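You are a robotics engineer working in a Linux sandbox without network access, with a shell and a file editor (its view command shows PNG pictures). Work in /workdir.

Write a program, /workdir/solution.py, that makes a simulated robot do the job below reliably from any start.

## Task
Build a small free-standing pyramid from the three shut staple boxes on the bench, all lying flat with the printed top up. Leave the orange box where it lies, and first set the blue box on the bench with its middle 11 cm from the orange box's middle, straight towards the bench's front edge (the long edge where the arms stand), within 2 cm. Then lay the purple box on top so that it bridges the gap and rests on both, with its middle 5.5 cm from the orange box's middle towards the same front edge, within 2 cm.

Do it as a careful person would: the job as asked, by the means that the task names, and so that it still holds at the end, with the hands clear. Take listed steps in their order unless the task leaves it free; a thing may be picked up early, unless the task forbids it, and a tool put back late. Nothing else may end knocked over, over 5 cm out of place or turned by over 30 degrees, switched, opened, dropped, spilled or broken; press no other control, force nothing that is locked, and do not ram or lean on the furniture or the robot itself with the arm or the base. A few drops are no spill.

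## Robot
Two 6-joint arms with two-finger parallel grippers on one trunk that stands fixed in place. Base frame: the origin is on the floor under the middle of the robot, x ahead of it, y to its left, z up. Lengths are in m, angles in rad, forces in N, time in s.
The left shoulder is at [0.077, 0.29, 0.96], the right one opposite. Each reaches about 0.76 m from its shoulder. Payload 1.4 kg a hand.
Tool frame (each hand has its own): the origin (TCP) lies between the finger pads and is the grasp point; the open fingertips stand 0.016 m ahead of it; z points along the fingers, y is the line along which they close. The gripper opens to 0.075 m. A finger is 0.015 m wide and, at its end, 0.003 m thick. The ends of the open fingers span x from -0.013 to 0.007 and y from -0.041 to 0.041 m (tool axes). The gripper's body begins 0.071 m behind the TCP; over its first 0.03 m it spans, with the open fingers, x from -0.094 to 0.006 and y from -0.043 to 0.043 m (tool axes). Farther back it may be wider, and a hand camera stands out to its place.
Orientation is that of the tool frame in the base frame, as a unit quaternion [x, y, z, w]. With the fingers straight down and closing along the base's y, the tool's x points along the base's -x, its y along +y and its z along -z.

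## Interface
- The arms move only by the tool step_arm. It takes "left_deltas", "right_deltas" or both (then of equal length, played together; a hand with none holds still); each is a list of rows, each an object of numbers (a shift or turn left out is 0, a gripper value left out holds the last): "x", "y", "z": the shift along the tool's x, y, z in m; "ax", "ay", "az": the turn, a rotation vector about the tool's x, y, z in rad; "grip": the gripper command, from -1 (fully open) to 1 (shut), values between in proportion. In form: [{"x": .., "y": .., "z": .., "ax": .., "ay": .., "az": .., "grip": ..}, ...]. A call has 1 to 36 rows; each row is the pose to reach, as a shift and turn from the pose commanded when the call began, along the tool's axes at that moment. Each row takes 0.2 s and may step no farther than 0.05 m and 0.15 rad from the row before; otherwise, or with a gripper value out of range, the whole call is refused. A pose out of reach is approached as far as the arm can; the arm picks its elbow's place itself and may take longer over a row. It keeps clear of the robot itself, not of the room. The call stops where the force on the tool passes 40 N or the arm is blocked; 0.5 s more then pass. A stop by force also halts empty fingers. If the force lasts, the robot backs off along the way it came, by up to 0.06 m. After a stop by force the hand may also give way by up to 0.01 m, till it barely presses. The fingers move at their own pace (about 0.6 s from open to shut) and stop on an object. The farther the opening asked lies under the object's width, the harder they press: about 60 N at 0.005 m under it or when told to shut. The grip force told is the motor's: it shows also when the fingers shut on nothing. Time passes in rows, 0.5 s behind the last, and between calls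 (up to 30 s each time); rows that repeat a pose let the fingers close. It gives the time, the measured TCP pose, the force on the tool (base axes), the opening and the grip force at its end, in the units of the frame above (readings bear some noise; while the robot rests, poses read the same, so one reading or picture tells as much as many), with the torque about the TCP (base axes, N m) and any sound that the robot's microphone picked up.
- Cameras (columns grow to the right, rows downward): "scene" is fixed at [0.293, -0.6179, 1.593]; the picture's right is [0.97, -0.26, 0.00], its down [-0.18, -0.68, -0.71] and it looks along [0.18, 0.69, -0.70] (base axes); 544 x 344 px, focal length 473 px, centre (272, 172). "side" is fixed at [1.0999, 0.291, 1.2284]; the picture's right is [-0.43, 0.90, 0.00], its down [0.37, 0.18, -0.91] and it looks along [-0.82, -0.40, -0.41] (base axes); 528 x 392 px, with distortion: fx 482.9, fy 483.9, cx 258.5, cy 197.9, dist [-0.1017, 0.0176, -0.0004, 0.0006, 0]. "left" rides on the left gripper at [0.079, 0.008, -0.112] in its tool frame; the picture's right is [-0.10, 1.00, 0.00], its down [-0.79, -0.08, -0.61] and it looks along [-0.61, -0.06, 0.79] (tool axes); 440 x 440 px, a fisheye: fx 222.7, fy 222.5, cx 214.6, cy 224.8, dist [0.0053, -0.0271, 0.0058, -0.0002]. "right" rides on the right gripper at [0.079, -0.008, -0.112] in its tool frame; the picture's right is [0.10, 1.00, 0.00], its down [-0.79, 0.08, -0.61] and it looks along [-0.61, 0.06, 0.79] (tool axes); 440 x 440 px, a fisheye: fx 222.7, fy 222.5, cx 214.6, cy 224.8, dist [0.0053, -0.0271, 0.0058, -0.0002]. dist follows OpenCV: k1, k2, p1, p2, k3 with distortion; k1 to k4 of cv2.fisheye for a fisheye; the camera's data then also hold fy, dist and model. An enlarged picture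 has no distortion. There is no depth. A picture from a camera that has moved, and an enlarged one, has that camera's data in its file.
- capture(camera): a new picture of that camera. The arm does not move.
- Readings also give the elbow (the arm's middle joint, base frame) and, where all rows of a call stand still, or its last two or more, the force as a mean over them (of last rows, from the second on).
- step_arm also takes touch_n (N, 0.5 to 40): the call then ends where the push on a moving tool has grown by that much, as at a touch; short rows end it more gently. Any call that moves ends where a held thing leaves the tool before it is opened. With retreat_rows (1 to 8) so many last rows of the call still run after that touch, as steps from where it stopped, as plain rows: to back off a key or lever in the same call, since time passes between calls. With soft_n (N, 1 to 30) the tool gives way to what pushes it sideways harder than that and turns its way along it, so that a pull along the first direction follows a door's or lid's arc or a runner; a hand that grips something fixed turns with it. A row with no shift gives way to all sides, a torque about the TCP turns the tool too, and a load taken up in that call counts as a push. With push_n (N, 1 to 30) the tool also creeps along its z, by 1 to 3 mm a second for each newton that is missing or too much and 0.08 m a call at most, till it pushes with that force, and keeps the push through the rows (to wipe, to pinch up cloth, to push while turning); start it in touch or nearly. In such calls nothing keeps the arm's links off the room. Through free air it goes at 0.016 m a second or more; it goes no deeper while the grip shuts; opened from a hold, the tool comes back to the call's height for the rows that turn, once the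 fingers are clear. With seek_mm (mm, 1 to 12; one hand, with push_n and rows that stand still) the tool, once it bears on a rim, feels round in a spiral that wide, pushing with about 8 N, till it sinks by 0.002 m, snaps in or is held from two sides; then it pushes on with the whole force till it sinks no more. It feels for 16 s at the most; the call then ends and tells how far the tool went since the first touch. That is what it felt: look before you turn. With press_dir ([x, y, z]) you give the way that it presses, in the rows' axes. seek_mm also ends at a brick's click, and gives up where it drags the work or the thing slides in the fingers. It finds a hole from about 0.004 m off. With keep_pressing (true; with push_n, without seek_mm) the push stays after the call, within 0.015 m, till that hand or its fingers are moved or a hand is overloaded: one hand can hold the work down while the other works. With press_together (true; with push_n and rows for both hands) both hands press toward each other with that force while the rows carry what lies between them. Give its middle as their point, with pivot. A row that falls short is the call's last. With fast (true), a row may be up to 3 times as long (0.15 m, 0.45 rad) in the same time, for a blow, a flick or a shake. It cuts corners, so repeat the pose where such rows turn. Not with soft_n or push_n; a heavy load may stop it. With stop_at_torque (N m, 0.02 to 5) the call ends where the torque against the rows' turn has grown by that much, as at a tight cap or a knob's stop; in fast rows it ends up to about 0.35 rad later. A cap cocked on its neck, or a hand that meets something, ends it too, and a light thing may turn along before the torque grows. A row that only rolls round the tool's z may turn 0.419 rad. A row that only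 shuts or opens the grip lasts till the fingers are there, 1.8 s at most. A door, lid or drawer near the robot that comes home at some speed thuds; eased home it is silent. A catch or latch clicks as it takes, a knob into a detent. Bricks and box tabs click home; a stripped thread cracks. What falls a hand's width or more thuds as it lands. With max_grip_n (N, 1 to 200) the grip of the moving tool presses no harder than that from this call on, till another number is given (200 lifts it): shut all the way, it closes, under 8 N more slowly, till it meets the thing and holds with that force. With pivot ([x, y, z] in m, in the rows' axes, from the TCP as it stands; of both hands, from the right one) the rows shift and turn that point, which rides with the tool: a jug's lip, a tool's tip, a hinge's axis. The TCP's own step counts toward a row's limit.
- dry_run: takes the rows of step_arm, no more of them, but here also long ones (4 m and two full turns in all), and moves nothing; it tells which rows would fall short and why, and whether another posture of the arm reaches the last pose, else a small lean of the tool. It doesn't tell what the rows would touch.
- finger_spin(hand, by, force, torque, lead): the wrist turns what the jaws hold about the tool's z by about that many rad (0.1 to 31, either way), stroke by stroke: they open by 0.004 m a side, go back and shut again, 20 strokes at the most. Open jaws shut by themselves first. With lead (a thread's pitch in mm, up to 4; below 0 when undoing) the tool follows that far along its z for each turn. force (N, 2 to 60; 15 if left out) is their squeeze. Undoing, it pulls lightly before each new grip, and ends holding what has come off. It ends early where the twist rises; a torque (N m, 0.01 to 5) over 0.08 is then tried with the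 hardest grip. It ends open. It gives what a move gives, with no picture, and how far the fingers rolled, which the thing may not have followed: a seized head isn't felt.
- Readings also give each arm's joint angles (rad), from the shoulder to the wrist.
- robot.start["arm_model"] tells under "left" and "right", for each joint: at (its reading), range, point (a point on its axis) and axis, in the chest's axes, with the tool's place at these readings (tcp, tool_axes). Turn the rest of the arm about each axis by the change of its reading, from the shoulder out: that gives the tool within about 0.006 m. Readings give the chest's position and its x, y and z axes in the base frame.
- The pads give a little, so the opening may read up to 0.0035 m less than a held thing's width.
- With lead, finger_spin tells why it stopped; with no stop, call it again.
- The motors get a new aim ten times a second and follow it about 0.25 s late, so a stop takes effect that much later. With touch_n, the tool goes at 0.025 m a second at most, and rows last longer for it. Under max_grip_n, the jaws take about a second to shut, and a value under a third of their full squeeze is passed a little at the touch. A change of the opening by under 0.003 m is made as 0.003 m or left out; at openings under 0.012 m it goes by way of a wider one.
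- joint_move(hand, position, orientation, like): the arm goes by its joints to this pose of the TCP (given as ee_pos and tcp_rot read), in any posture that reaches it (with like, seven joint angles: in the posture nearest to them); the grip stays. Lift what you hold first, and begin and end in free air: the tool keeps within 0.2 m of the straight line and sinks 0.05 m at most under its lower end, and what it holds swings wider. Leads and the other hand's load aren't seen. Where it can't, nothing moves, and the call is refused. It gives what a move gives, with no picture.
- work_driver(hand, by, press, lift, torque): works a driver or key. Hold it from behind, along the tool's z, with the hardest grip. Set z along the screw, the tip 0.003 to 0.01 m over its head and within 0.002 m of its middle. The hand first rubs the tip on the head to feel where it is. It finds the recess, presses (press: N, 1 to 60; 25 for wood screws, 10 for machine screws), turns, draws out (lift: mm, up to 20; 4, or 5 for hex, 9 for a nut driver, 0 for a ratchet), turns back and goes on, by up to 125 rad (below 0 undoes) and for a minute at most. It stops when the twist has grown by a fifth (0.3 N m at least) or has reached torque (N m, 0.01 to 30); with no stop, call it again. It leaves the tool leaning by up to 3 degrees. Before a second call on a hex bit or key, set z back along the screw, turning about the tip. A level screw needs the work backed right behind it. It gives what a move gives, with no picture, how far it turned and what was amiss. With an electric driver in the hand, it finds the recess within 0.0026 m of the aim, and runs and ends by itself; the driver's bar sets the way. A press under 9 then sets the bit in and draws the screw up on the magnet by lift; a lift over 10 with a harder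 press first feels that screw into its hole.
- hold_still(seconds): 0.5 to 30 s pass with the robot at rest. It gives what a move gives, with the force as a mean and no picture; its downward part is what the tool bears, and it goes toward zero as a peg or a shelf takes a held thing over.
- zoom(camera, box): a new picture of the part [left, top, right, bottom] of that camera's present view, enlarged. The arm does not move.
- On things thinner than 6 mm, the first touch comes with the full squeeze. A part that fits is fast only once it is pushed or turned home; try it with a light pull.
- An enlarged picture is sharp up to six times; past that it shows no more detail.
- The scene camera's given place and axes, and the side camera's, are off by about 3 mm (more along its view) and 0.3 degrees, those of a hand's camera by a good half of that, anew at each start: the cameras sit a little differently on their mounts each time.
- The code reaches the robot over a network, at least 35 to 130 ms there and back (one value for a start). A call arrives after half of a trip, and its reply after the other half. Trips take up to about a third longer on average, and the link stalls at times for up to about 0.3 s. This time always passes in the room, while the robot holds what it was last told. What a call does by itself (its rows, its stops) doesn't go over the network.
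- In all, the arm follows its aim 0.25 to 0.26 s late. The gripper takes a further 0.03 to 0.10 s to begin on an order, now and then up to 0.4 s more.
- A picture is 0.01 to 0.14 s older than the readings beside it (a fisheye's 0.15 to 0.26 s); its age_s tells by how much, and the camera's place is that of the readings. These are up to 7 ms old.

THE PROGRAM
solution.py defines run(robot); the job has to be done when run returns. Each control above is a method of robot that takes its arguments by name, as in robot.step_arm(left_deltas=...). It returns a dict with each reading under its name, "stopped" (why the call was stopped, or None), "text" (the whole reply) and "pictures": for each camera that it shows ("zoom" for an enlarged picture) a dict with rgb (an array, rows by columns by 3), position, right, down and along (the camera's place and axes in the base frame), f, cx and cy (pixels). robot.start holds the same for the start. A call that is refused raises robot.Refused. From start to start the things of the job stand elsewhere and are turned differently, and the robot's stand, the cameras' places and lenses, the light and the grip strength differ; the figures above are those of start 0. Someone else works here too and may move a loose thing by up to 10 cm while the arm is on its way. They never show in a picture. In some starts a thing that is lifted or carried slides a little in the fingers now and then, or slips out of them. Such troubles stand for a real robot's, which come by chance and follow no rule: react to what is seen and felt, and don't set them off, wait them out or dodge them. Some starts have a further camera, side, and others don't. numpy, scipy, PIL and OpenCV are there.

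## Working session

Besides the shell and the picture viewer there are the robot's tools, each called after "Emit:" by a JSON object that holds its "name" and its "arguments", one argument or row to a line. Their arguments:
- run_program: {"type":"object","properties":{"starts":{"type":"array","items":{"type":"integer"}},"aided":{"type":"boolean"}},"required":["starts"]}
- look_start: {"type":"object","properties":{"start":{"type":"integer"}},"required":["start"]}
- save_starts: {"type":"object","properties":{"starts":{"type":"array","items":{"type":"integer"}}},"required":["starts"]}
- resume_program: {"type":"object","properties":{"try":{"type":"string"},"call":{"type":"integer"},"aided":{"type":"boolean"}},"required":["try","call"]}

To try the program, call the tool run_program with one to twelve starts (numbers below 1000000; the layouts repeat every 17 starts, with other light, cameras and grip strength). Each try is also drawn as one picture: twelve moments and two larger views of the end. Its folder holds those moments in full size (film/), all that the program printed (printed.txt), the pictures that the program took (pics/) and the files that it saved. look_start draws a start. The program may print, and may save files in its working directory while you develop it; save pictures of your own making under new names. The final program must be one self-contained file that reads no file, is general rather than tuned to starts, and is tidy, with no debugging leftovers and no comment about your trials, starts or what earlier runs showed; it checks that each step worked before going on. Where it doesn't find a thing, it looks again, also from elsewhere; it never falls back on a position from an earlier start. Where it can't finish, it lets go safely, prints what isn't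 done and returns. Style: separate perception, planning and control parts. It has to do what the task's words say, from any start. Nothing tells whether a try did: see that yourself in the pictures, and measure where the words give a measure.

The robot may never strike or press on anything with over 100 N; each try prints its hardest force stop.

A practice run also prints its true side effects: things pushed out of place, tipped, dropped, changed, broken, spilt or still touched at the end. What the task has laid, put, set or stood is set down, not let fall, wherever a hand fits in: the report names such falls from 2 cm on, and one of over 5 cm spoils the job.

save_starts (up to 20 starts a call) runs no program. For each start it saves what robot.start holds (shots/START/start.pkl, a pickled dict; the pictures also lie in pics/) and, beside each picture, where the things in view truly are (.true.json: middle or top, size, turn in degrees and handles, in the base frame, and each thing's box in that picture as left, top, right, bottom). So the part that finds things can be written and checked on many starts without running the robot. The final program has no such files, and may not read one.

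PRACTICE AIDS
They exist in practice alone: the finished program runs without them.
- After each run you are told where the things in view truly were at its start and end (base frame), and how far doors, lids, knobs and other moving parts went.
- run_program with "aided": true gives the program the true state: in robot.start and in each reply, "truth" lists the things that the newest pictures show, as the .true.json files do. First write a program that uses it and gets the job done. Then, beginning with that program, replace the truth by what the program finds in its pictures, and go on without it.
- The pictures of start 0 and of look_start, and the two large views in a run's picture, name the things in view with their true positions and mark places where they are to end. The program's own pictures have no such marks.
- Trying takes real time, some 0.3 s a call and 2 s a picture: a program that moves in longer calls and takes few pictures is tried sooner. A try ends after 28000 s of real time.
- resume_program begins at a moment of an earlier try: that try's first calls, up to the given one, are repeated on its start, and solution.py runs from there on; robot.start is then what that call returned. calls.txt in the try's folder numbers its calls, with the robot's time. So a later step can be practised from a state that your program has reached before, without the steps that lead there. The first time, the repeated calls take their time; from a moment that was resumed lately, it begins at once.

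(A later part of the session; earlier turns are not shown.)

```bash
        self.fixed = [camera for camera in self.lenses if camera not in HANDS]
        self.corrections = {camera: np.eye(4) for camera in self.fixed}
        self.mounts = {hand: inverse(arms[hand].read_pose) @ self.lenses[hand].read_pose for hand in HANDS}
        self.bench = None
        self.boxes, self.levels = {}, {}

    def _correction(self, camera):
        if camera in HANDS:
            return self.arms[camera].pose @ inverse(self.arms[camera].read_pose)
        return self.corrections[camera]

    def _take(self, camera, names=None):
        """A whole picture, or one enlarged round the named boxes; None if they are out of view."""
        if names is None:
            data = self.robot.capture(camera=camera)["pictures"][camera]
            return Picture(camera, data, self._correction(camera))
        lens = self.lenses[camera]
        if camera in HANDS:
            lens.pose = self.arms[camera].pose @ self.mounts[camera]
        window = lens.window(np.vstack([transform(self.boxes[n], CORNERS + 0.025 * np.sign(CORNERS)) for n in names]))
        if window is None:
            return None
        data = self.robot.zoom(camera=camera, box=window)["pictures"]["zoom"]
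        return Picture(camera, data, self._correction(camera))

    def _track(self, picture, names):
        """Fits the named boxes, nearest first, each masked by the boxes in front of it."""
        def depth(name):
            position = self.boxes[name][:3, 3]
            return np.linalg.norm(position - picture.position) - 3 * position[2]

        sightings, hiders = [], []
        for name in sorted(self.boxes, key=depth):
            sighting = track_box(picture, name, self.boxes[name], hiders) if name in names else None
            hiders.append(sighting.pose if sighting else self.boxes[name])
            sightings += [sighting] if sighting else []
        return sightings

    def _adopt(self, sightings, height_spread=1e-4):
        poses, corrections, self.bench.height = fuse(sightings, self.levels, self.bench, height_spread)
        self.boxes.update(poses)
        for camera, correction in corrections.items():
            if camera in HANDS:
                self.arms[camera].believe(correction)
            else:
                self.corrections[camera] = correction

    def look(self, names, near=(), far=()):
        """Measures the named boxes where they are expected. Tells which camera saw which box."""
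        pictures = [self._take(camera) for camera in near] + [self._take(camera, names) for camera in far]
        sightings = [s for picture in pictures if picture for s in self._track(picture, names)]
        if sightings:
            self._adopt(sightings)
        return {name: {s.picture.camera for s in sightings if s.name == name} for name in names}

    def _locate(self, pictures, name):
        """Where most of the pictures show a box, searched without regard to where it was."""
        found = [s for s in (search_box(p, name, self.bench.level_z(0)) for p in pictures) if s]

        def support(sighting):
            agreeing = [s.score for s in found if np.linalg.norm(s.pose[:3, 3] - sighting.pose[:3, 3]) < 0.08]
            return sum(agreeing) + sighting.score + (sighting.picture.camera in self.fixed)

        return max(found, key=support).pose if found else None

    def _sight_all(self, pictures, names):
        """Follows the boxes from where they were, and searches for those that have gone."""
        sightings = [s for picture in pictures for s in self._track(picture, names)]
        lost = [name for name in names if sum(s.name == name for s in sightings) < 2]
        for name in lost:
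            pose = self._locate(pictures, name)
            if pose is not None:
                self.boxes[name] = pose
        return [s for picture in pictures for s in self._track(picture, names)] if lost else sightings

    def _sort_into_levels(self, sightings, names):
        """Tells from a free fit which boxes lie flat on the bench, and which on top of another."""
        poses = fuse(sightings, {}, self.bench)[0]
        lowest = min(pose[2, 3] for pose in poses.values())
        for name in set(names) & set(poses):
            self.levels.pop(name, None)
            if tilt_of(poses[name]) < 8 * DEG:
                self.levels[name] = int(poses[name][2, 3] - lowest > 0.7 * BOX[2])

    def _map_bench(self, pictures):
        views = []
        for picture in pictures:
            picture.pose = self._correction(picture.camera) @ picture.read_pose
            masks, valid = top_view(picture, self.bench.height)
            views.append((masks["bench"], valid))
        self.bench.bare = np.any([bare for bare, _ in views], axis=0)
        if self.bench.front is None:
            self.bench.edge, self.bench.front = find_front_edge(views) or (None, None)

    def survey(self, held=None):
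        """Looks for all boxes with all cameras. Returns the names of those that were not found."""
        pictures = [self._take(camera) for camera in self.lenses]
        first = self.bench is None
        for height in self.USUAL_BENCH_HEIGHTS if first else [self.bench.height]:
            self.bench = Bench(height) if first else self.bench
            sightings = self._sight_all(pictures, NAMES)
            if sightings:
                break
        else:
            self.bench = None if first else self.bench
            return set(NAMES)
        self._sort_into_levels(sightings, set(NAMES) - {held})
        self._adopt(sightings, 0.05 if first else 1e-4)
        self._map_bench(pictures)
        return set(NAMES) - {s.name for s in sightings}

E
cat > src/d_plan.py <<'E'

# ======================================================================================
# Planning
# ======================================================================================

BLUE_OFFSET, PURPLE_OFFSET = 0.11, 0.055    # from the orange box towards the front edge
GRASP_HEIGHT = 0.007                        # of the grasp point over the box's middle
BACK_OFF = 0.10                             # along the fingers, from a grasp to the first look
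CARRY_HEIGHT, HOP_HEIGHT = 0.018, 0.012     # of a carried box over the bench, and over a box
HALF_TURN = flat_pose((0, 0, 0), np.pi)
# Balls (middle in the tool frame, radius) round the open fingers and the hand's camera.
HAND_BALLS = [((0, side * 0.041, 0.008), 0.007) for side in (-1, 1)] + [
    ((-0.015, side * 0.046, -0.015), 0.010) for side in (-1, 1)] + [((0.079, 0, -0.112), 0.022)]


class Chain:
    """An arm's kinematics, from the robot's own description of its joints."""

    def __init__(self, start, hand):
        model = start["arm_model"][hand]
        chest = make_pose(start["chest position"], np.array(start["chest axes"]).T)
        live = np.linalg.norm(model["axis"], axis=1) > 0.5
        self.home, self.limits = np.array(model["at"])[live], np.array(model["range"])[live]
        self.points = transform(chest, np.array(model["point"])[live])
        self.axes = unit(np.array(model["axis"])[live] @ chest[:3, :3].T)
        self.tool = chest @ make_pose(model["tcp"], Rotation.from_matrix(np.array(model["tool_axes"]).T).as_matrix())
        self.span = np.linalg.norm(np.diff(self.points[1:4], axis=0), axis=1).sum()

    def forward(self, angles):
        """The tool's pose, and each joint's point and axis."""
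        frame, points, axes = np.eye(4), [], []
        for point, axis, angle in zip(self.points, self.axes, angles - self.home):
            points.append(transform(frame, point))
            axes.append(frame[:3, :3] @ axis)
            turn = rotation(axis * angle)
            frame = frame @ make_pose(point - turn @ point, turn)
        return frame @ self.tool, np.array(points), np.array(axes)

    def skeleton(self, pose, slack=0.0):
        """The joints' points and the tool's at a pose; None unless it is in reach with that slack."""
        angles, weights, last = self.home, np.repeat((1, 0.2), 3), np.inf
        for _ in range(40):
            tool, points, axes = self.forward(angles)
            error = difference(pose, tool) * weights
            size = np.linalg.norm(error)
            if size < 5e-4:
                stretched = np.linalg.norm(points[3] - points[1]) > self.span - slack
                at_limit = np.abs(angles[:, None] - self.limits).min() < 6 * slack
                return None if stretched or at_limit else np.vstack([points[1:], tool[:3, 3]])
            if abs(last - size) < 1e-4:
                break
            jacobian = np.c_[np.cross(axes, tool[:3, 3] - points), axes].T * weights[:, None]
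            step = jacobian.T @ np.linalg.solve(jacobian @ jacobian.T + 1e-4 * np.eye(6), error)
            angles, last = np.clip(angles + step * min(1, 0.5 / np.abs(step).max()), *self.limits.T), size
        return None


def tool_axes(yaw, lean):
    """Fingers down and closing across the heading `yaw`, then leaned forward by `lean`."""
    return rotation(yaw * UP) @ rotation([0, -lean, 0]) @ np.diag([-1.0, 1.0, -1.0])


def backed_off(tool, distance):
    return moved(tool, -distance * tool[:3, 2])


def footprint(pose, margin=0.0):
    corners = (HALF[:2] + margin) * [(1, 1), (-1, 1), (-1, -1), (1, -1)]
    return np.float32(transform(pose, np.c_[corners, np.zeros(4)])[:, :2])


def overlap(pose, other, margin=0.0):
    """The area that two boxes share as seen from above, the first grown by the margin."""
    return cv2.intersectConvexConvex(footprint(pose, margin) * 1000, footprint(other) * 1000)[0] * 1e-6


def level_distance(pose, other):
    return np.linalg.norm(pose[:2, 3] - other[:2, 3])


def hand_fits(tool, obstacles, bench):
    for middle, radius in HAND_BALLS:
        point = transform(tool, np.array(middle))
        gaps = [np.linalg.norm(np.maximum(np.abs(transform(inverse(box), point)) - HALF, 0)) for box in obstacles]
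        if min(gaps + [point[2] - bench.height]) < radius:
            return False
    return True


def arm_gap(first, second):
    """The least distance between two arms' skeletons."""
    a, b = (np.linspace(s[:-1], s[1:], 6).reshape(-1, 3) for s in (first, second))
    return np.linalg.norm(a[:, None] - b, axis=-1).min()


@dataclass
class Transfer:
    """One box to be moved: to its place in the pyramid, or else to a spot on the bench."""
    name: str
    hand: str
    grasp: np.ndarray           # the tool's pose in the box's frame
    turned: bool                # whether the box ends with its label towards the robot
    spot: np.ndarray = None


class Planner:
    def __init__(self, world, arms):
        self.world, self.arms = world, arms

    def others(self, name):
        return [pose for other, pose in self.world.boxes.items() if other != name]

    def goal(self, name):
        """A box's place in the pyramid, reckoned from where the orange box lies now."""
        bench, orange = self.world.bench, self.world.boxes["orange"]
        if name == "purple":
            offset, level = PURPLE_OFFSET, 1
        else:
            orange_reach = np.abs(bench.front @ orange[:3, :2]) @ HALF[:2]
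            offset, level = max(BLUE_OFFSET, orange_reach + HALF[0] + 0.01), 0
        position = np.r_[(orange[:3, 3] + offset * bench.front)[:2], bench.level_z(level)]
        return flat_pose(position, np.arctan2(-bench.front[1], -bench.front[0]))

    def target(self, transfer):
        place = self.goal(transfer.name) if transfer.spot is None else transfer.spot
        return place @ HALF_TURN if transfer.turned else place

    def in_place(self, name, tolerance):
        boxes, goal = self.world.boxes, self.goal(name)
        if name == "purple":
            rests = self.world.levels.get(name) == 1 and all(
                overlap(boxes[name], boxes[under]) > 0.1 * BOX[0] * BOX[1] for under in ("orange", "blue"))
        else:
            rests = self.world.levels.get(name) == 0
        straight = abs(boxes[name][:3, 0] @ goal[:3, 0]) > np.cos(15 * DEG)
        return rests and straight and level_distance(boxes[name], goal) < tolerance

    def unfinished(self):
        """The boxes that are not yet where the task wants them, in the order of their steps."""
        if self.in_place("blue", 0.016) and self.in_place("purple", 0.012):
            return []
        return ["purple"] if self.in_place("blue", 0.010) else ["blue", "purple"]

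    def next_transfer(self):
        name = self.unfinished()[0]
        goal, boxes = self.goal(name), self.world.boxes
        if name == "blue":
            in_the_way = overlap(goal, boxes["purple"], 0.012) or overlap(boxes["blue"], boxes["purple"])
            transfer = None if in_the_way else self.transfer_to(name, goal)
            crowded = overlap(goal, boxes["purple"], 0.03) or overlap(boxes["blue"], boxes["purple"], 0.03)
            if transfer is None and crowded:
                return self.transfer_aside("purple")
        else:
            transfer = self.transfer_to(name, goal)
        return transfer or self.transfer_aside(name)

    def transfer_to(self, name, place, box=None):
        """The most upright, most central grasp with which one hand reaches both box and place."""
        box = self.world.boxes[name] if box is None else box
        height = GRASP_HEIGHT + (0.004 if tilt_of(box) > 5 * DEG else 0)
        options = [(lean + 1500 * abs(shift) + 600 * (0.015 - slack), lean * DEG, shift, slack)
                   for lean in range(0, 56, 5) for shift in (0, -0.012, 0.012, -0.022) for slack in (0.015, 0.005)]
        hands = sorted(HANDS, key=lambda hand: self.arms[hand].distance(box) + self.arms[hand].distance(place))
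        for _, lean, shift, slack in sorted(options):
            grasp = make_pose((shift, 0, height), tool_axes(0, lean))
            for hand in hands:
                for turned in (box[0, 0] < 0, box[0, 0] >= 0):
                    held = HALF_TURN @ grasp if turned else grasp
                    if all(self.can_work(hand, name, tool, slack) for tool in (place @ grasp, box @ held)):
                        return Transfer(name, hand, held, turned)
        return None

    def can_work(self, hand, name, tool, slack):
        return hand_fits(tool, self.others(name), self.world.bench) and all(
            self.arms[hand].skeleton(pose, slack) is not None for pose in (moved(tool, 0.03 * UP), tool))

    def free_spots(self, name, near):
        """Bare places on the bench, clear of the other boxes and of the pyramid, the nearest first."""
        bench, site = self.world.bench, self.goal("blue")
        spots = [make_pose((x, y, bench.level_z(0)), site[:3, :3])
                 for x in np.arange(0.3, 0.62, 0.04) for y in np.arange(-0.44, 0.45, 0.04)]
        cover = np.stack(np.meshgrid(*(np.linspace(-h, h, 15) for h in HALF[:2] + 0.02), [0]), -1).reshape(-1, 3)
        free = [spot for spot in spots if bench.is_bare(transform(spot, cover))
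                and not any(overlap(spot, box, 0.04) for box in self.others(name) + [site])]
        return sorted(free, key=lambda spot: level_distance(spot, near))

    def transfer_aside(self, name):
        """A move to a free spot from which the box can later be taken to its place."""
        box, goal = self.world.boxes[name], self.goal(name)
        for spot in self.free_spots(name, make_pose((box[:3, 3] + goal[:3, 3]) / 2 - [0.05, 0, 0]))[:12]:
            transfer = self.transfer_to(name, spot)
            if transfer and self.transfer_to(name, goal, spot):
                transfer.spot = spot
                return transfer
        return None

    def staging(self, transfer):
        """Where the carried box waits while the cameras take its measure against its place."""
        target = self.target(transfer)
        if transfer.name == "purple" and transfer.spot is None:
            return moved(target, HOP_HEIGHT * UP)
        return moved(target, CARRY_HEIGHT * UP + 0.015 * self.world.bench.front * (transfer.spot is None))

    def carry_legs(self, name, end):
        """The carried box's poses on its way: low over the bench, higher only near other boxes."""
        start, bench = self.world.boxes[name], self.world.bench
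        shift, turn = np.split(difference(end, start), 2)
        line = [moved(start, shift * part, turn * part) for part in np.linspace(0, 1, 41)]
        blocked = [k for k, pose in enumerate(line) if any(overlap(pose, box, 0.018) for box in self.others(name))]
        if not blocked:
            return [end]
        first, last = line[max(blocked[0] - 1, 0)], line[min(blocked[-1] + 1, 40)]
        low, high = bench.level_z(0) + CARRY_HEIGHT, bench.level_z(1) + HOP_HEIGHT
        legs = [(first, low)] * (blocked[0] > 1) + [(first, max(high, start[2, 3])), (last, high)]
        return [moved(pose, (z - pose[2, 3]) * UP) for pose, z in legs] + [end] * (blocked[-1] < 40 or end[2, 3] < high - 0.005)

    def lookout(self, hand, site, busy_poses):
        """A pose from which the hand's camera sees the site from the side, clear of the other arm."""
        arm, other = self.arms[hand], self.arms[other_hand(hand)]
        busy = [s for s in map(other.skeleton, [other.pose, *busy_poses]) if s is not None]
        side, height, best = (1 if hand == "right" else -1), 0.29, (0, None)
        for distance in (0.38, 0.44, 0.50, 0.58, 0.66):
            for bearing in np.array([80, 65, 50, 35]) * DEG * side:
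                camera = site - [distance * np.cos(bearing), distance * np.sin(bearing), -height]
                axes = tool_axes(0.65 * bearing, np.arctan2(distance * np.cos(0.35 * bearing), height) - 20 * DEG)
                tool = make_pose(camera - axes @ self.world.mounts[hand][:3, 3], axes)
                skeleton = arm.skeleton(tool, 0.015) if camera[0] > 0.2 and abs(camera[1]) < 0.62 else None
                if skeleton is not None:
                    gap = min((arm_gap(skeleton, s) for s in busy), default=1)
                    if gap > 0.22:
                        return tool
                    best = max(best, (gap, tool), key=lambda option: option[0])
        return best[1] if best[0] > 0.17 else self.rest(hand)

    def rest(self, hand):
        """A pose high over the bench's edge on the arm's own side."""
        y = self.arms[hand].chain.points[0, 1] * 1.4
        return make_pose((0.3, y, self.world.bench.height + 0.22), tool_axes(0, 0))


def other_hand(hand):
    return HANDS[1 - HANDS.index(hand)]

E
cat > src/e_ctrl.py <<'E'

# ======================================================================================
# Control
# ======================================================================================

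ROW_TIME, MAX_ROWS = 0.2, 34
FREE_SPEED, CARRY_SPEED, NEAR_SPEED = 0.2, 0.12, 0.05
GRIP_FORCE, TOUCH_FORCE = 35, 15
OPEN, SHUT = -1.0, 1.0


class Arm:
    """One arm. Its moves are given as true poses, and sent as steps from where it truly is."""

    def __init__(self, robot, hand, readings):
        self.robot, self.hand, self.readings = robot, hand, readings
        self.chain = Chain(robot.start, hand)
        self.error = np.eye(4)      # the true tool pose in the frame of the read one

    @property
    def read_pose(self):
        axes = Rotation.from_quat(self.readings[f"{self.hand}_tcp_rot"]).as_matrix()
        return make_pose(self.readings[f"{self.hand}_ee_pos"], axes)

    @property
    def pose(self):
        return self.read_pose @ self.error

    @property
    def holding(self):
        return abs(self.readings[f"{self.hand}_opening"] - BOX[1]) < 0.007

    def believe(self, correction):
        self.error = inverse(self.read_pose) @ correction @ self.read_pose

    def skeleton(self, pose, slack=0.0):
        return self.chain.skeleton(pose @ inverse(self.error), slack)

    def distance(self, pose):
        return np.linalg.norm(pose[:2, 3] - self.chain.points[0, :2])

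    def _send(self, rows, **options):
        reply = self.robot.step_arm(**{f"{self.hand}_deltas": rows}, **options)
        self.readings.update(reply)
        return reply["stopped"]

    def move(self, target, speed, **options):
        """Goes straight to a pose, easing in and out. Returns why it was stopped, or None."""
        step = difference(inverse(self.pose) @ target, np.eye(4))
        seconds = max(np.linalg.norm(step[:3]) / speed, np.linalg.norm(step[3:]) / (0.3 + 1.5 * speed))
        count = int(np.ceil(1.5 * seconds / ROW_TIME + 1e-6))
        if count > MAX_ROWS:
            halfway = moved(self.pose, *np.split(difference(target, self.pose) / 2, 2))
            return self.move(halfway, speed, **options) or self.move(target, speed, **options)
        parts = np.minimum(np.arange(1, count + 2) / count, 1)
        rows = [dict(zip(("x", "y", "z", "ax", "ay", "az"), map(float, step * part * part * (3 - 2 * part))))
                for part in parts]
        return self._send(rows, **options)

    def go(self, target, speed, tolerance=None):
        """A move through free air, repeated while the soft joints leave it short of the tolerance."""
        for _ in range(3):
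            stopped = self.move(target, speed)
            if stopped:
                raise Trouble(f"the {self.hand} arm was stopped: {stopped}")
            if tolerance is None or np.linalg.norm(difference(target, self.pose)[:3]) < tolerance:
                break

    def shut(self):
        self._send([{"grip": SHUT}], max_grip_n=GRIP_FORCE)
        self._send([{"grip": SHUT}])

    def open(self):
        for _ in range(3):
            self._send([{"grip": OPEN}])
            if self.readings[f"{self.hand}_opening"] > BOX[1] + 0.008:
                break

E
cat > src/f_job.py <<'E'

# ======================================================================================
# The job
# ======================================================================================

class Job:
    MAX_ROUNDS = 14
    TRAVEL_HEIGHT = 0.11    # of an empty hand over the bench

    def __init__(self, robot):
        readings = dict(robot.start)
        self.arms = {hand: Arm(robot, hand, readings) for hand in HANDS}
        self.world = World(robot, self.arms)
        self.planner = Planner(self.world, self.arms)

    def travel(self, arm, target):
        """Takes an empty hand to a pose, high enough to pass over the boxes."""
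        safe = self.world.bench.height + self.TRAVEL_HEIGHT
        if arm.pose[2, 3] < safe - 0.03:
            self.withdraw(arm)
        arm.go(moved(target, max(safe - 0.02 - target[2, 3], 0) * UP), FREE_SPEED, 0.02)

    def withdraw(self, arm):
        """Takes the open fingers up past the box's sides, then back to where the camera sees it."""
        start = arm.pose
        away = unit(UP - start[:3, 2])
        arm.go(moved(start, 0.035 * away), NEAR_SPEED)
        arm.go(moved(start, 0.13 * away), FREE_SPEED)

    def find_boxes(self):
        """Surveys the bench, from other places as well if something is not found."""
        views = [(0.36, 0.30, 0), (0.42, 0.16, 15), (0.42, 0.42, 15), (0.28, 0.20, -10)]
        for x, y, lean in views:
            missing = self.world.survey()
            if not missing and self.world.bench.front is not None:
                return
            print("not seen:", ", ".join(sorted(missing)) or "the bench's front edge")
            for hand, side in zip(HANDS, (1, -1)):
                arm = self.arms[hand]
                z = max(arm.pose[2, 3], arm.chain.points[1, 2] + 0.04)
                arm.go(make_pose((x, side * y, z), tool_axes(0, lean * DEG)), FREE_SPEED)
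        raise Trouble("not everything was found")

    def post_lookout(self, transfer):
        """Puts the idle hand where it is out of the way and its camera sees the place."""
        box, target = self.world.boxes[transfer.name], self.planner.target(transfer)
        tools = [pose @ transfer.grasp for pose in (box, target)]
        site = target[:3, 3] if transfer.spot is not None else self.planner.goal("purple")[:3, 3]
        idle = other_hand(transfer.hand)
        lookout = self.planner.lookout(idle, site, tools + [backed_off(tool, BACK_OFF) for tool in tools])
        self.travel(self.arms[idle], lookout)

    def aim(self, transfer, offset, tolerance):
        """Brings the tool to an offset from the grasp, till its camera shows that it is there."""
        arm, world = self.arms[transfer.hand], self.world
        for _ in range(5):
            before = world.boxes[transfer.name]
            if not world.look([transfer.name], near=[arm.hand])[transfer.name]:
                raise Trouble(f"the {transfer.name} box is not where it was")
            box = world.boxes[transfer.name]
            if level_distance(box, before) > 0.04:
                raise Trouble(f"the {transfer.name} box has moved")
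            target = moved(box @ transfer.grasp, offset)
            error = difference(inverse(box) @ target, inverse(box) @ arm.pose)
            if (np.abs(error[:3]) < tolerance).all() and np.linalg.norm(error[3:]) < 2.5 * DEG:
                return
            arm.go(target, NEAR_SPEED)
        if (np.abs(error[:3]) > 2 * np.array(tolerance)).any():
            raise Trouble(f"the {arm.hand} hand does not get to the {transfer.name} box")

    def pick(self, transfer):
        arm, world, name = self.arms[transfer.hand], self.world, transfer.name
        self.travel(arm, backed_off(world.boxes[name] @ transfer.grasp, BACK_OFF))
        if not world.look([name], near=[arm.hand])[name]:
            raise Trouble(f"the {name} box is not where it was")
        grasp = world.boxes[name] @ transfer.grasp
        way_in = unit(world.boxes[name][:3, 2] - grasp[:3, 2])
        above = way_in * 0.036 / (way_in @ world.boxes[name][:3, 2])
        arm.go(moved(grasp, above), CARRY_SPEED)
        self.aim(transfer, above, (0.005, 0.0015, 0.004))
        arm.move(world.boxes[name] @ transfer.grasp, NEAR_SPEED, touch_n=TOUCH_FORCE)
        self.aim(transfer, np.zeros(3), (0.005, 0.004, 0.003))
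        arm.shut()
        if not arm.holding:
            raise Trouble(f"the fingers missed the {name} box")
        world.levels.pop(name, None)

    def move_held(self, transfer, pose, speed, **options):
        """Moves the held box to a pose. Returns why the move was stopped, or None."""
        arm, boxes = self.arms[transfer.hand], self.world.boxes
        in_hand = inverse(arm.pose) @ boxes[transfer.name]
        stopped = arm.move(pose @ inverse(in_hand), speed, **options)
        boxes[transfer.name] = arm.pose @ in_hand
        if not arm.holding:
            raise Trouble(f"the {transfer.name} box slipped out of the fingers")
        return stopped

    def carry(self, transfer, end):
        for leg in self.planner.carry_legs(transfer.name, end):
            for _ in range(3):
                stopped = self.move_held(transfer, leg, CARRY_SPEED)
                if stopped:
                    raise Trouble(f"the {transfer.name} box was stopped on its way: {stopped}")
                if abs(self.world.boxes[transfer.name][2, 3] - leg[2, 3]) < 0.005:
                    break

    def measure_held(self, transfer):
        """Measures the held box against the boxes it is to go with, in the same pictures."""
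        world, name = self.world, transfer.name
        watchers = [other_hand(transfer.hand), *world.fixed]
        needed = [name] if transfer.spot is not None else NAMES[:NAMES.index(name) + 1]
        seen = world.look(needed, near=[transfer.hand], far=watchers)
        if not all(seen.values()) and world.survey(held=name) & set(needed):
            raise Trouble("a box is out of sight")

    def place(self, transfer):
        arm, world, planner, name = self.arms[transfer.hand], self.world, self.planner, transfer.name
        self.move_held(transfer, moved(world.boxes[name], CARRY_HEIGHT * UP), NEAR_SPEED)
        self.carry(transfer, planner.staging(transfer))
        for _ in range(6):
            self.measure_held(transfer)
            hover = moved(planner.target(transfer), 0.008 * UP)
            error = difference(hover, world.boxes[name])
            if np.linalg.norm(error[:2]) < 0.003 and abs(error[2]) < 0.006 and np.linalg.norm(error[3:]) < 2.5 * DEG:
                break
            if np.linalg.norm(error[:2]) > 0.035:
                self.carry(transfer, planner.staging(transfer))
            else:
                self.move_held(transfer, hover, NEAR_SPEED)
        self.move_held(transfer, moved(planner.target(transfer), -0.004 * UP), NEAR_SPEED, touch_n=TOUCH_FORCE)
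        self.measure_held(transfer)
        arm.open()
        self.withdraw(arm)

    def recover(self):
        for arm in self.arms.values():
            arm.open()
            if arm.pose[2, 3] < self.world.bench.height + self.TRAVEL_HEIGHT - 0.03:
                self.withdraw(arm)

    def build(self):
        for _ in range(self.MAX_ROUNDS):
            try:
                self.find_boxes()
                if not self.planner.unfinished():
                    print("done")
                    return
                transfer = self.planner.next_transfer()
                if transfer is None:
                    print("out of reach")
                    return
                self.post_lookout(transfer)
                self.pick(transfer)
                self.place(transfer)
            except Trouble as trouble:
                print(trouble)
                self.recover()


def run(robot):
    Job(robot).build()
E
cat > src/z_dev.py <<'E'


# ---- development logging (not part of the final program) ----
import pickle as _pk, time as _tm
_LOG=[]; _FITS=[]; _S={}
def _f(a,k=1000,n=1): return '['+' '.join(f'{v*k:.{n}f}' for v in a)+']'
def _p6(d): return _f(d[:3])+_f(d[3:],1/DEG)
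def _wrap(cls,name,after=None,before=None):
    orig=getattr(cls,name)
    def w(self,*a,**k):
        if before: before(self,*a,**k)
        r=orig(self,*a,**k)
        if after: after(self,r,*a,**k)
        return r
    setattr(cls,name,w)
def _mv(self,r,target,speed,**k):
    R=self.readings
    print(f"  t{R['time_s']:.1f} {self.hand[0]} move->{_f(target[:3,3],n=0)} err {_p6(difference(self.pose,target))} F{R[self.hand+'_force']} op {R[self.hand+'_opening']} gf {R[self.hand+'_grasp_force']}",'touch' if k else '',r or '',*[f'{a}={b}' for a,b in _S.pop('extra',[])])
_wrap(Arm,'move',_mv)
_os=Arm._send
def _send2(self,rows,**o):
    reply=self.robot.step_arm(**{f"{self.hand}_deltas": rows}, **o)
    self.readings.update(reply)
    for l in reply['text'].split('\n'):
        if not l.startswith(('time_s','left','right','chest','stopped')): print('    NOTE',l[:200])
    return reply['stopped']
Arm._send=_send2
_wrap(Arm,'shut',lambda s,r:print('  shut',s.readings[s.hand+'_opening'],s.readings[s.hand+'_grasp_force'],s.readings[s.hand+'_force']))
_wrap(Arm,'open',lambda s,r:print('  open',s.readings[s.hand+'_opening'],s.readings[s.hand+'_force']))
def _ad(self,r,sightings,*a):
    print('  LOOK',' '.join(f"{s.picture.camera[:2]}:{s.name[0]}({s.match:.2f},{s.lettering:.2f},{s.seen:.1f})" for s in sightings))
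    for n in sorted({s.name for s in sightings}):
        b=self.boxes[n]; near=[f"in {h[0]} tool {_f(transform(inverse(A.pose),b[:3,3]))}" for h,A in self.arms.items() if np.linalg.norm(A.pose[:3,3]-b[:3,3])<0.06]
        print('     ',n,_p6(difference(b,np.eye(4))),'lv',self.levels.get(n),*near)
    print('      E',*[h[0]+_p6(difference(self.arms[h].pose,self.arms[h].read_pose)) for h in HANDS if any(s.picture.camera==h for s in sightings)])
_wrap(World,'_adopt',_ad)
_wrap(World,'survey',lambda s,r,**k:print('SURVEY missing',r,'z',s.bench and round(s.bench.height,4),'front',s.bench and s.bench.front is not None and _f(s.bench.front),'t',s.arms['left'].readings['time_s'],'cpu %.0f'%_tm.process_time()))
_wrap(Planner,'next_transfer',lambda s,r:print('TRANSFER',r and (r.name,r.hand,'lean %.0f'%(np.degrees(np.arccos(-r.grasp[2,2]))),_f(r.grasp[:3,3]),r.turned,r.spot is not None and _f(r.spot[:3,3]))))
_op=Picture.__init__
def _pi(self,camera,data,correction=np.eye(4)):
    _op(self,camera,data,correction); self.idx=len(_LOG); _LOG.append((camera,{k:(v if k!='rgb' else cv2.imencode('.png',v)[1]) for k,v in data.items()},correction))
Picture.__init__=_pi
_ot=track_box
def track_box(picture,name,guess,hiders=()):
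    r=_ot(picture,name,guess,hiders); _FITS.append((picture.idx,name,guess,list(hiders),None if r is None else r.pose)); return r
_run=run
def run(robot):
    try: _run(robot)
    finally: _pk.dump((_LOG,_FITS),open('fits.pkl','wb'))
E
cat > build.sh <<'E'
#!/bin/bash
cd /workdir
cat src/[a-f]_*.py > solution.py
[ "$1" = dev ] && cat src/z_dev.py >> solution.py
python3 -m py_compile solution.py; wc -l solution.py
E
chmod +x build.sh; ./build.sh dev
cat > t_plan.py <<'E'
import sys,time,glob
exec(''.join(open(f).read() for f in sorted(glob.glob('src/[a-f]_*.py'))))
from devutil import truth,start
np.set_printoptions(precision=3,suppress=True,linewidth=200)
class Fake:
    def __init__(s,d): s.start=d
    def capture(s,camera): return {'pictures':{camera:s.start['pictures'][camera]}}
def job(s):
    d=start(s);T=truth(s)
    if len(sys.argv)>3: d['pictures'].pop('side')
    j=Job(Fake(d)); t=time.time(); m=j.world.survey(); t1=time.time()-t; W=j.world
    if m: return f'{s} MISSING {m}'
    e=np.array([W.boxes[n][:3,3]-T[n] for n in NAMES])*1000
    out=f'{s} t{t1:.1f} z {W.bench.height:.3f} front {np.degrees(W.bench.front[1]):.1f} x {W.bench.edge[0]:.3f} err {np.abs(e).max():.0f} rel {np.abs(e-e.mean(0)).max():.1f} lv {list(W.levels.values())}'
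    for n in('blue','purple'):
        t=time.time(); r=j.planner.next_transfer()
        box,tg=W.boxes[r.name],j.planner.target(r); tools=[p@r.grasp for p in(box,tg)]
        lo=j.planner.lookout(other_hand(r.hand),j.planner.goal('purple')[:3,3],tools+[backed_off(x,.1) for x in tools])
        out+=f' | {r.name} {r.hand[0]} {np.degrees(np.arccos(-r.grasp[2,2])):.0f} {r.grasp[0,3]} {"SPOT" if r.spot is not None else ""} lo {lo[:3,3]} t{time.time()-t:.1f}'
        W.boxes[r.name]=tg
    return out
if __name__=='__main__':
    from multiprocessing import Pool
    cv2.setNumThreads(1)
    for o in Pool(2).imap(job,range(int(sys.argv[1]),int(sys.argv[2]))): print(o)
E
export OMP_NUM_THREADS=1 OPENBLAS_NUM_THREADS=1; time python3 t_plan.py 0 17 noside
```

```text
1216 solution.py
0 t5.2 z 0.784 front -0.0 x 0.318 err 6 rel 1.8 lv [0, 0, 0] | blue r 40 0.0  lo [0.446 0.307 1.073] t1.3 | purple l 45 0.0  lo [ 0.527 -0.262  1.071] t1.6
1 t4.3 z 0.783 front 0.4 x 0.325 err 5 rel 1.7 lv [0, 0, 0] | blue l 15 0.0  lo [ 0.447 -0.311  1.093] t0.2 | purple l 30 0.0  lo [ 0.453 -0.07   1.072] t0.8
2 t5.1 z 0.785 front 0.4 x 0.274 err 5 rel 2.3 lv [0, 0, 0] | blue r 35 0.0  lo [0.451 0.27  1.074] t0.9 | purple l 50 0.0  lo [ 0.452 -0.251  1.074] t1.9
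3 t4.8 z 0.787 front -0.0 x 0.276 err 7 rel 3.5 lv [0, 0, 0] | blue r 5 0.0  lo [0.491 0.163 1.065] t0.0 | purple r 20 0.0  lo [0.413 0.339 1.09 ] t0.4
4 t5.1 z 0.784 front 0.3 x 0.320 err 4 rel 2.6 lv [0, 0, 0] | blue r 0 0.0  lo [0.431 0.11  1.063] t0.0 | purple r 5 0.0  lo [0.353 0.285 1.088] t0.0
5 t5.2 z 0.784 front -0.2 x 0.229 err 6 rel 2.3 lv [0, 0, 0] | blue r 0 0.0  lo [0.411 0.304 1.059] t0.0 | purple l 0 0.0  lo [ 0.411 -0.243  1.059] t0.0
6 t5.5 z 0.786 front 0.0 x 0.226 err 7 rel 2.5 lv [0, 0, 0] | blue r 0 0.0  lo [0.458 0.12  1.062] t0.0 | purple r 0 0.0  lo [0.429 0.31  1.087] t0.0
7 t6.0 z 0.785 front 0.1 x 0.281 err 9 rel 2.9 lv [0, 0, 0] | blue r 0 0.0  lo [0.492 0.198 1.062] t0.0 | purple l 30 0.0  lo [ 0.413 -0.329  1.063] t0.7
8 t4.1 z 0.788 front 0.0 x 0.273 err 8 rel 3.0 lv [0, 0, 0] | blue l 0 0.0  lo [ 0.316 -0.116  1.092] t0.0 | purple l 0 0.0  lo [0.371 0.008 1.075] t0.0
9 t4.9 z 0.779 front -0.3 x 0.273 err 6 rel 3.2 lv [0, 0, 0] | blue r 25 0.0  lo [0.416 0.367 1.058] t0.6 | purple l 0 0.0  lo [ 0.493 -0.161  1.055] t0.0
10 t4.8 z 0.787 front 0.1 x 0.278 err 7 rel 2.2 lv [0, 0, 0] | blue r 35 0.0  lo [0.392 0.333 1.077] t0.9 | purple l 30 0.0  lo [ 0.495 -0.184  1.065] t0.8
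11 t4.9 z 0.785 front 0.1 x 0.324 err 12 rel 2.5 lv [0, 0, 0] | blue r 25 0.0  lo [0.502 0.253 1.064] t0.5 | purple l 40 0.0  lo [ 0.501 -0.258  1.064] t1.2
12 t5.1 z 0.783 front 0.2 x 0.277 err 7 rel 1.5 lv [0, 0, 0] | blue r 20 0.0  lo [0.472 0.258 1.063] t0.3 | purple l 30 0.0  lo [ 0.471 -0.251  1.061] t0.7
13 t4.8 z 0.787 front -0.2 x 0.230 err 7 rel 3.1 lv [0, 0, 0] | blue r 35 0.0  lo [0.441 0.375 1.064] t1.0 | purple l 10 0.0  lo [ 0.441 -0.136  1.065] t0.1
14 t5.2 z 0.783 front -0.2 x 0.275 err 5 rel 3.6 lv [0, 0, 0] | blue r 10 0.0  lo [0.486 0.206 1.063] t0.1 | purple l 40 0.0  lo [ 0.486 -0.303  1.062] t1.2
15 t5.1 z 0.786 front 0.4 x 0.324 err 6 rel 2.7 lv [0, 0, 0] | blue r 30 0.0  lo [0.413 0.366 1.065] t0.7 | purple l 5 0.0  lo [ 0.493 -0.159  1.061] t0.0
16 t4.1 z 0.786 front 0.2 x 0.226 err 6 rel 2.1 lv [0, 0, 0] | blue l 0 0.0  lo [ 0.448 -0.282  1.087] t0.0 | purple l 0 0.0  lo [ 0.477 -0.093  1.062] t0.0
real	0m52.345s
user	1m35.925s
sys	0m2.549s
```

Emit:
{"name": "run_program", "arguments": {
  "starts": [5,0]
}}

```text
start 5: the program ran to its end; ended at 180 s after 174 calls; force stops 0; side effects: stockmm broken; picture: runs/004_start5/film.png
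truly, at the start (base frame, m): stock staple box middle [0.323, -0.328, 0.795], turned -90.0 degrees; main bench top [0.71, -0.46, 0.78], turned -90.0 degrees; stock staple box middle [0.302, 0.198, 0.795], turned -90.0 degrees; stock staple box flap middle [0.275, -0.328, 0.798], turned to -0.0 degrees (shut 0.0, open 90.0); stock staple box flap middle [0.254, 0.198, 0.798], turned to -0.0 degrees (shut 0.0, open 90.0); stock staple box flap middle [0.41, 0.034, 0.798], turned to -0.0 degrees (shut 0.0, open 90.0); stock staple box middle [0.458, 0.034, 0.795], turned -90.0 degrees; staple strip middle [0.613, -0.405, 0.783], turned 143.0 degrees; staple strip middle [0.579, -0.452, 0.783], turned 172.0 degrees; staple strip middle [0.585, -0.464, 0.788], turned -155.0 degrees; staple strip middle [0.596, -0.475, 0.789], turned -153.0 degrees; staple strip middle [0.623, -0.463, 0.783], turned 172.0 degrees; staple strip middle [0.61, -0.485, 0.783], turned 177.0 degrees; staple strip middle [0.596, -0.509, 0.783], turned -174.0 degrees
truly, at the end (base frame, m): stock staple box middle [0.323, -0.329, 0.795], turned -91.0 degrees; main bench top [0.71, -0.46, 0.78], turned -90.0 degrees; stock staple box middle [0.302, 0.198, 0.795], turned -90.0 degrees; stock staple box flap middle [0.275, -0.329, 0.798], turned to -0.0 degrees (shut 0.0, open 90.0); stock staple box flap middle [0.254, 0.198, 0.798], turned to -0.0 degrees (shut 0.0, open 90.0); staple strip middle [0.579, -0.452, 0.783], turned 172.0 degrees; staple strip middle [0.585, -0.464, 0.788], turned -155.0 degrees; staple strip middle [0.613, -0.405, 0.783], turned 143.0 degrees; magazine cover middle [0.595, 0.507, 0.813], slid to 0.0 (shut 0.0, open 0.095); staple strip middle [0.596, -0.475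, 0.789], turned -153.0 degrees; stapler trigger middle [0.629, 0.466, 0.803], turned to -0.0 degrees (shut 0.0, open 17.0); stock staple box flap middle [0.41, 0.034, 0.798], turned to -0.0 degrees (shut 0.0, open 90.0); stock staple box middle [0.458, 0.034, 0.795], turned -90.0 degrees; staple strip middle [0.623, -0.463, 0.783], turned 172.0 degrees; staple strip middle [0.61, -0.485, 0.783], turned 177.0 degrees; staple strip middle [0.596, -0.509, 0.783], turned -174.0 degrees
truly, parts that move: stock staple box flap turns from 0 (shut) to 90 (open) degrees: -0 at the start, -0 to -0 on the way, -0 at the end; stock staple box flap turns from 0 (shut) to 90 (open) degrees: -0 at the start, -0 to -0 on the way, -0 at the end; stock staple box flap turns from 0 (shut) to 90 (open) degrees: -0 at the start, -0 to -0 on the way, -0 at the end; magazine cover slides from 0 (shut) to 95 (open) mm: 0 at the start, 0 to 0 on the way, 0 at the end; stapler trigger turns from 0 (shut) to 17 (open) degrees: -0 at the start, -0 to -0 on the way, -0 at the end; orange stapler catch slides from 0 (shut) to 10 (open) mm: -0 at the start, -0 to -0 on the way, -0 at the end; stock staple box flap turns from 0 (shut) to 90 (open) degrees: -0 at the start, -0 to -0 on the way, -0 at the end; stock staple box flap turns from 0 (shut) to 90 (open) degrees: -0 at the start, -0 to -0 on the way, -0 at the end
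 -4.4 -5.7][-0.3 1.4 -0.1] F[-0.2, -0.5, -2.4] op 0.0751 gf 0.0  
  t159.3 r move->[311 -297 969] err [-10.9 -11.5 3.0][-0.1 0.2 0.2] F[0.1, 0.3, -2.3] op 0.0751 gf 0.1  
  LOOK sc:o(0.96,0.86,1.0) sc:b(0.91,0.87,1.0) sc:p(0.93,0.81,1.0) ri:b(0.90,0.84,1.0) ri:o(0.95,0.87,1.0) le:p(0.95,0.86,0.9) le:o(0.97,0.87,0.8) le:b(0.98,0.83,0.7) si:b(0.89,0.90,0.9) si:o(0.89,0.72,0.6) si:p(0.98,0.90,0.8)
      blue [324.8 -333.5 798.3][0.3 -0.0 -0.9] lv 0
      orange [459.3 29.1 798.3][-0.1 0.3 -0.2] lv 0
      purple [304.8 192.2 798.2][0.2 0.0 -0.0] lv 0
      E l[1.1 -4.9 -0.6][0.4 0.6 -0.5] r[5.3 2.9 9.5][-2.0 -2.6 -0.6]
SURVEY missing set() z 0.7833 front [-1000.0 4.9 0.0] t 159.3 cpu 38
TRANSFER ('blue', 'right', 'lean 0', '[0.0 0.0 7.0]', np.False_, False)
  t162.8 l move->[408 303 1058] err [0.1 -0.5 0.3][0.0 -0.1 -0.1] F[-1.3, -1.1, -2.3] op 0.0751 gf 0.0  
  t164.6 r move->[325 -334 905] err [2.7 1.4 5.6][-0.5 -1.3 -1.1] F[0.2, -0.6, 1.1] op 0.0751 gf 0.1  
the blue box is not where it was
  open 0.0751 [-1.6, -0.2, -3.0]
  open 0.0751 [0.9, 1.2, 1.7]
  LOOK sc:o(0.96,0.86,1.0) sc:b(0.90,0.87,1.0) sc:p(0.92,0.81,1.0) ri:o(0.95,0.86,1.0) le:p(0.95,0.86,0.8) le:o(0.97,0.88,0.8) le:b(0.97,0.82,0.7) si:b(0.90,0.89,0.9) si:p(0.97,0.90,0.8)
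      blue [324.6 -332.6 798.3][0.1 0.0 -1.5] lv 0
      orange [459.3 30.1 798.3][-0.1 0.2 -0.0] lv 0
      purple [305.4 193.0 798.2][0.2 0.0 0.0] lv 0
      E l[2.4 -3.9 -1.2][0.4 0.6 -0.5] r[5.1 -0.9 4.5][-2.4 -2.4 0.0]
SURVEY missing set() z 0.7833 front [-1000.0 4.9 0.0] t 166.8 cpu 41
TRANSFER ('blue', 'right', 'lean 0', '[0.0 0.0 7.0]', np.False_, False)
  t170.4 l move->[408 304 1058] err [1.3 -0.1 0.1][-0.1 -0.1 0.0] F[-0.5, -0.4, -1.4] op 0.0751 gf 0.2  
  t171.4 r move->[325 -333 905] err [-2.5 -0.0 -2.1][0.2 0.6 0.1] F[-5.5, 0.8, -2.4] op 0.0751 gf 0.1  
  LOOK ri:b(0.81,0.68,1.0)
      blue [310.1 -255.1 798.3][-0.2 -0.0 -2.9] lv 0
      E r[-4.2 37.3 4.8][18.9 2.1 -0.0]
  t173.9 r move->[310 -255 841] err [7.9 -23.6 -21.3][0.7 -1.2 1.1] F[0.9, -1.1, 1.6] op 0.0751 gf 0.1  
  LOOK ri:b(0.88,0.80,1.0)
      blue [314.1 -354.3 798.2][0.0 -0.1 2.3] lv 0 in r tool [-3.6 -3.4 51.6]
      E r[-9.1 -13.5 13.8][-7.4 5.0 -0.0]
the blue box has moved
  open 0.0751 [0.2, 0.0, -0.8]
  open 0.0751 [1.0, -0.5, 1.2]
  t177.9 r move->[313 -321 877] err [-7.8 -4.8 -7.3][-0.2 1.5 -0.0] F[0.4, -0.7, -1.8] op 0.0751 gf 0.1  
  t179.5 r move->[314 -300 970] err [-7.9 -12.9 2.8][-0.1 0.4 -0.3] F[-0.2, -1.8, -2.7] op 0.0751 gf 0.1

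start 0: the program ran to its end; ended at 249 s after 232 calls; force stops 0; side effects: stockmm broken; picture: runs/004_start0/film.png
truly, at the start (base frame, m): stock staple box middle [0.56, -0.164, 0.795], turned -90.0 degrees; main bench top [0.81, -0.46, 0.78], turned -90.0 degrees; stock staple box middle [0.539, 0.165, 0.795], turned -90.0 degrees; stock staple box flap middle [0.491, 0.165, 0.798], turned to -0.0 degrees (shut 0.0, open 90.0); seat wadding middle [0.329, -0.779, 0.841], its own corners [[0.405, -0.63, 0.852], [0.231, -0.9, 0.854], [0.231, -0.957, 0.829], [0.442, -0.611, 0.829]], 86% lying open; stock staple box flap middle [0.634, 0.049, 0.798], turned to -0.0 degrees (shut 0.0, open 90.0); stock staple box flap middle [0.512, -0.164, 0.798], turned to -0.0 degrees (shut 0.0, open 90.0); stock staple box middle [0.682, 0.049, 0.795], turned -90.0 degrees
truly, at the end (base frame, m): stock staple box middle [0.56, -0.163, 0.795], turned -90.0 degrees; main bench top [0.81, -0.46, 0.78], turned -90.0 degrees; stock staple box middle [0.539, 0.165, 0.795], turned -90.0 degrees; stock staple box flap middle [0.512, -0.163, 0.798], turned to -0.0 degrees (shut 0.0, open 90.0); stock staple box flap middle [0.634, 0.049, 0.798], turned to -0.0 degrees (shut 0.0, open 90.0); stock staple box middle [0.682, 0.049, 0.795], turned -90.0 degrees; stock staple box flap middle [0.491, 0.165, 0.798], turned to -0.0 degrees (shut 0.0, open 90.0); staple strip middle [0.713, -0.405, 0.783], turned 143.0 degrees; staple strip middle [0.679, -0.452, 0.783], turned 172.0 degrees; staple strip middle [0.685, -0.464, 0.788], turned -155.0 degrees; staple strip middle [0.696, -0.475, 0.789], turned -153.0 degrees; magazine cover middle [0.695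, 0.507, 0.813], slid to 0.0 (shut 0.0, open 0.095); staple strip middle [0.696, -0.509, 0.783], turned -174.0 degrees; stapler trigger middle [0.729, 0.466, 0.803], turned to -0.0 degrees (shut 0.0, open 17.0); staple strip middle [0.708, -0.523, 0.787], turned -135.0 degrees; air stapler middle [0.746, 0.515, 0.803], turned 88.0 degrees
truly, parts that move: stock staple box flap turns from 0 (shut) to 90 (open) degrees: -0 at the start, -0 to -0 on the way, -0 at the end; stock staple box flap turns from 0 (shut) to 90 (open) degrees: -0 at the start, -0 to -0 on the way, -0 at the end; stock staple box flap turns from 0 (shut) to 90 (open) degrees: -0 at the start, -0 to -0 on the way, -0 at the end; magazine cover slides from 0 (shut) to 95 (open) mm: 0 at the start, 0 to 0 on the way, 0 at the end; stapler trigger turns from 0 (shut) to 17 (open) degrees: -0 at the start, -0 to -0 on the way, -0 at the end; stock staple box flap turns from 0 (shut) to 90 (open) degrees: -0 at the start, -0 to -0 on the way, -0 at the end; stock staple box flap turns from 0 (shut) to 90 (open) degrees: -0 at the start, -0 to -0 on the way, -0 at the end
7] lv 0
      E r[-2.1 0.4 20.4][0.8 4.8 0.0]
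  t224.0 r move->[573 -155 840] err [-0.3 3.4 12.4][0.7 -0.7 -0.0] F[-4.8, -1.4, 1.5] op 0.0749 gf 0.1  
the blue box is not where it was
  open 0.0749 [2.5, -0.3, 2.8]
  open 0.0749 [-3.8, -0.7, 2.0]
  t228.0 r move->[559 -152 884] err [2.3 -1.3 -7.6][-0.2 0.1 0.1] F[3.7, 1.2, -1.2] op 0.0749 gf 0.1  
  t229.6 r move->[522 -154 972] err [-7.8 2.0 -2.8][-0.4 0.1 0.1] F[4.2, 0.6, -1.0] op 0.0749 gf 0.0  
  LOOK sc:b(0.90,0.88,1.0) sc:o(0.92,0.82,0.9) ri:p(0.88,0.84,0.4) ri:o(0.96,0.80,1.0) le:p(0.96,0.83,0.8) le:o(0.97,0.76,0.9) le:b(0.97,0.78,0.8) si:o(0.97,0.88,0.9) si:p(0.94,0.83,1.0) si:b(0.97,0.85,0.8)
      blue [561.0 -164.3 796.7][0.2 0.0 -0.9] lv 0
      orange [682.8 47.5 796.7][-0.1 0.0 -0.2] lv 0
      purple [541.7 164.2 796.9][-0.0 0.1 -0.4] lv 0
      E l[6.2 1.2 -1.5][-0.7 -0.6 2.0] r[-0.8 -2.4 0.7][0.3 1.0 -2.2]
SURVEY missing set() z 0.7818 front [-1000.0 -0.8 0.0] t 229.6 cpu 65
TRANSFER ('blue', 'right', 'lean 45', '[0.0 0.0 7.0]', np.False_, False)
  t234.3 l move->[451 309 1072] err [-0.0 -0.1 -1.7][0.0 0.0 0.1] F[1.6, 0.0, -0.3] op 0.0749 gf 0.1  
  t235.8 r move->[490 -164 874] err [0.3 0.2 8.4][-0.3 -1.0 -0.0] F[1.0, 0.8, 0.6] op 0.0749 gf 0.0  
  LOOK ri:b(0.83,0.60,1.0)
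      blue [576.5 -160.5 796.7][-0.0 -0.1 1.9] lv 0
      E r[-1.3 0.2 13.1][0.6 3.3 0.0]
  t238.1 r move->[561 -161 840] err [-1.4 -2.0 -0.7][0.2 1.0 -0.8] F[-3.8, 0.3, 1.6] op 0.0749 gf 0.1  
  LOOK ri:b(0.85,0.51,1.0)
      blue [564.5 -162.1 796.8][-0.0 -0.0 1.7] lv 0 in r tool [18.9 0.6 23.0]
      E r[-0.4 0.3 0.5][0.9 1.3 0.0]
  t239.8 r move->[549 -163 840] err [3.9 -0.4 -6.6][0.1 -0.3 0.1] F[3.5, 1.2, -1.2] op 0.0749 gf 0.0  
  LOOK ri:b(0.84,0.55,1.0)
      blue [563.7 -159.8 796.8][-0.0 -0.0 1.9] lv 0 in r tool [18.4 2.9 33.0]
      E r[-0.5 0.3 0.5][0.8 1.3 0.0]
  t241.1 r move->[549 -160 840] err [1.2 0.1 1.4][-0.0 -0.3 0.3] F[3.7, -0.1, -1.1] op 0.0749 gf 0.0  
  LOOK ri:b(0.80,0.55,1.0)
      blue [563.7 -159.1 796.8][-0.0 -0.0 1.4] lv 0 in r tool [21.9 0.3 41.4]
      E r[-0.6 0.4 0.8][1.0 1.5 0.0]
  t244.0 r move->[564 -159 804] err [-5.6 -1.3 5.3][-0.0 0.5 0.3] F[-3.6, -1.7, 0.9] op 0.0749 gf 0.1 touch 
the blue box is not where it was
  open 0.0749 [2.0, -0.3, 0.6]
  open 0.0749 [-4.3, -0.7, 1.4]
  t247.8 r move->[545 -161 842] err [5.3 1.0 -6.0][-0.0 -0.0 -0.3] F[4.6, 0.8, -1.9] op 0.0749 gf 0.1  
  t249.4 r move->[509 -162 929] err [-3.1 2.7 -1.7][-0.0 0.2 -0.0] F[3.2, 1.0, -0.6] op 0.0749 gf 0.0
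```

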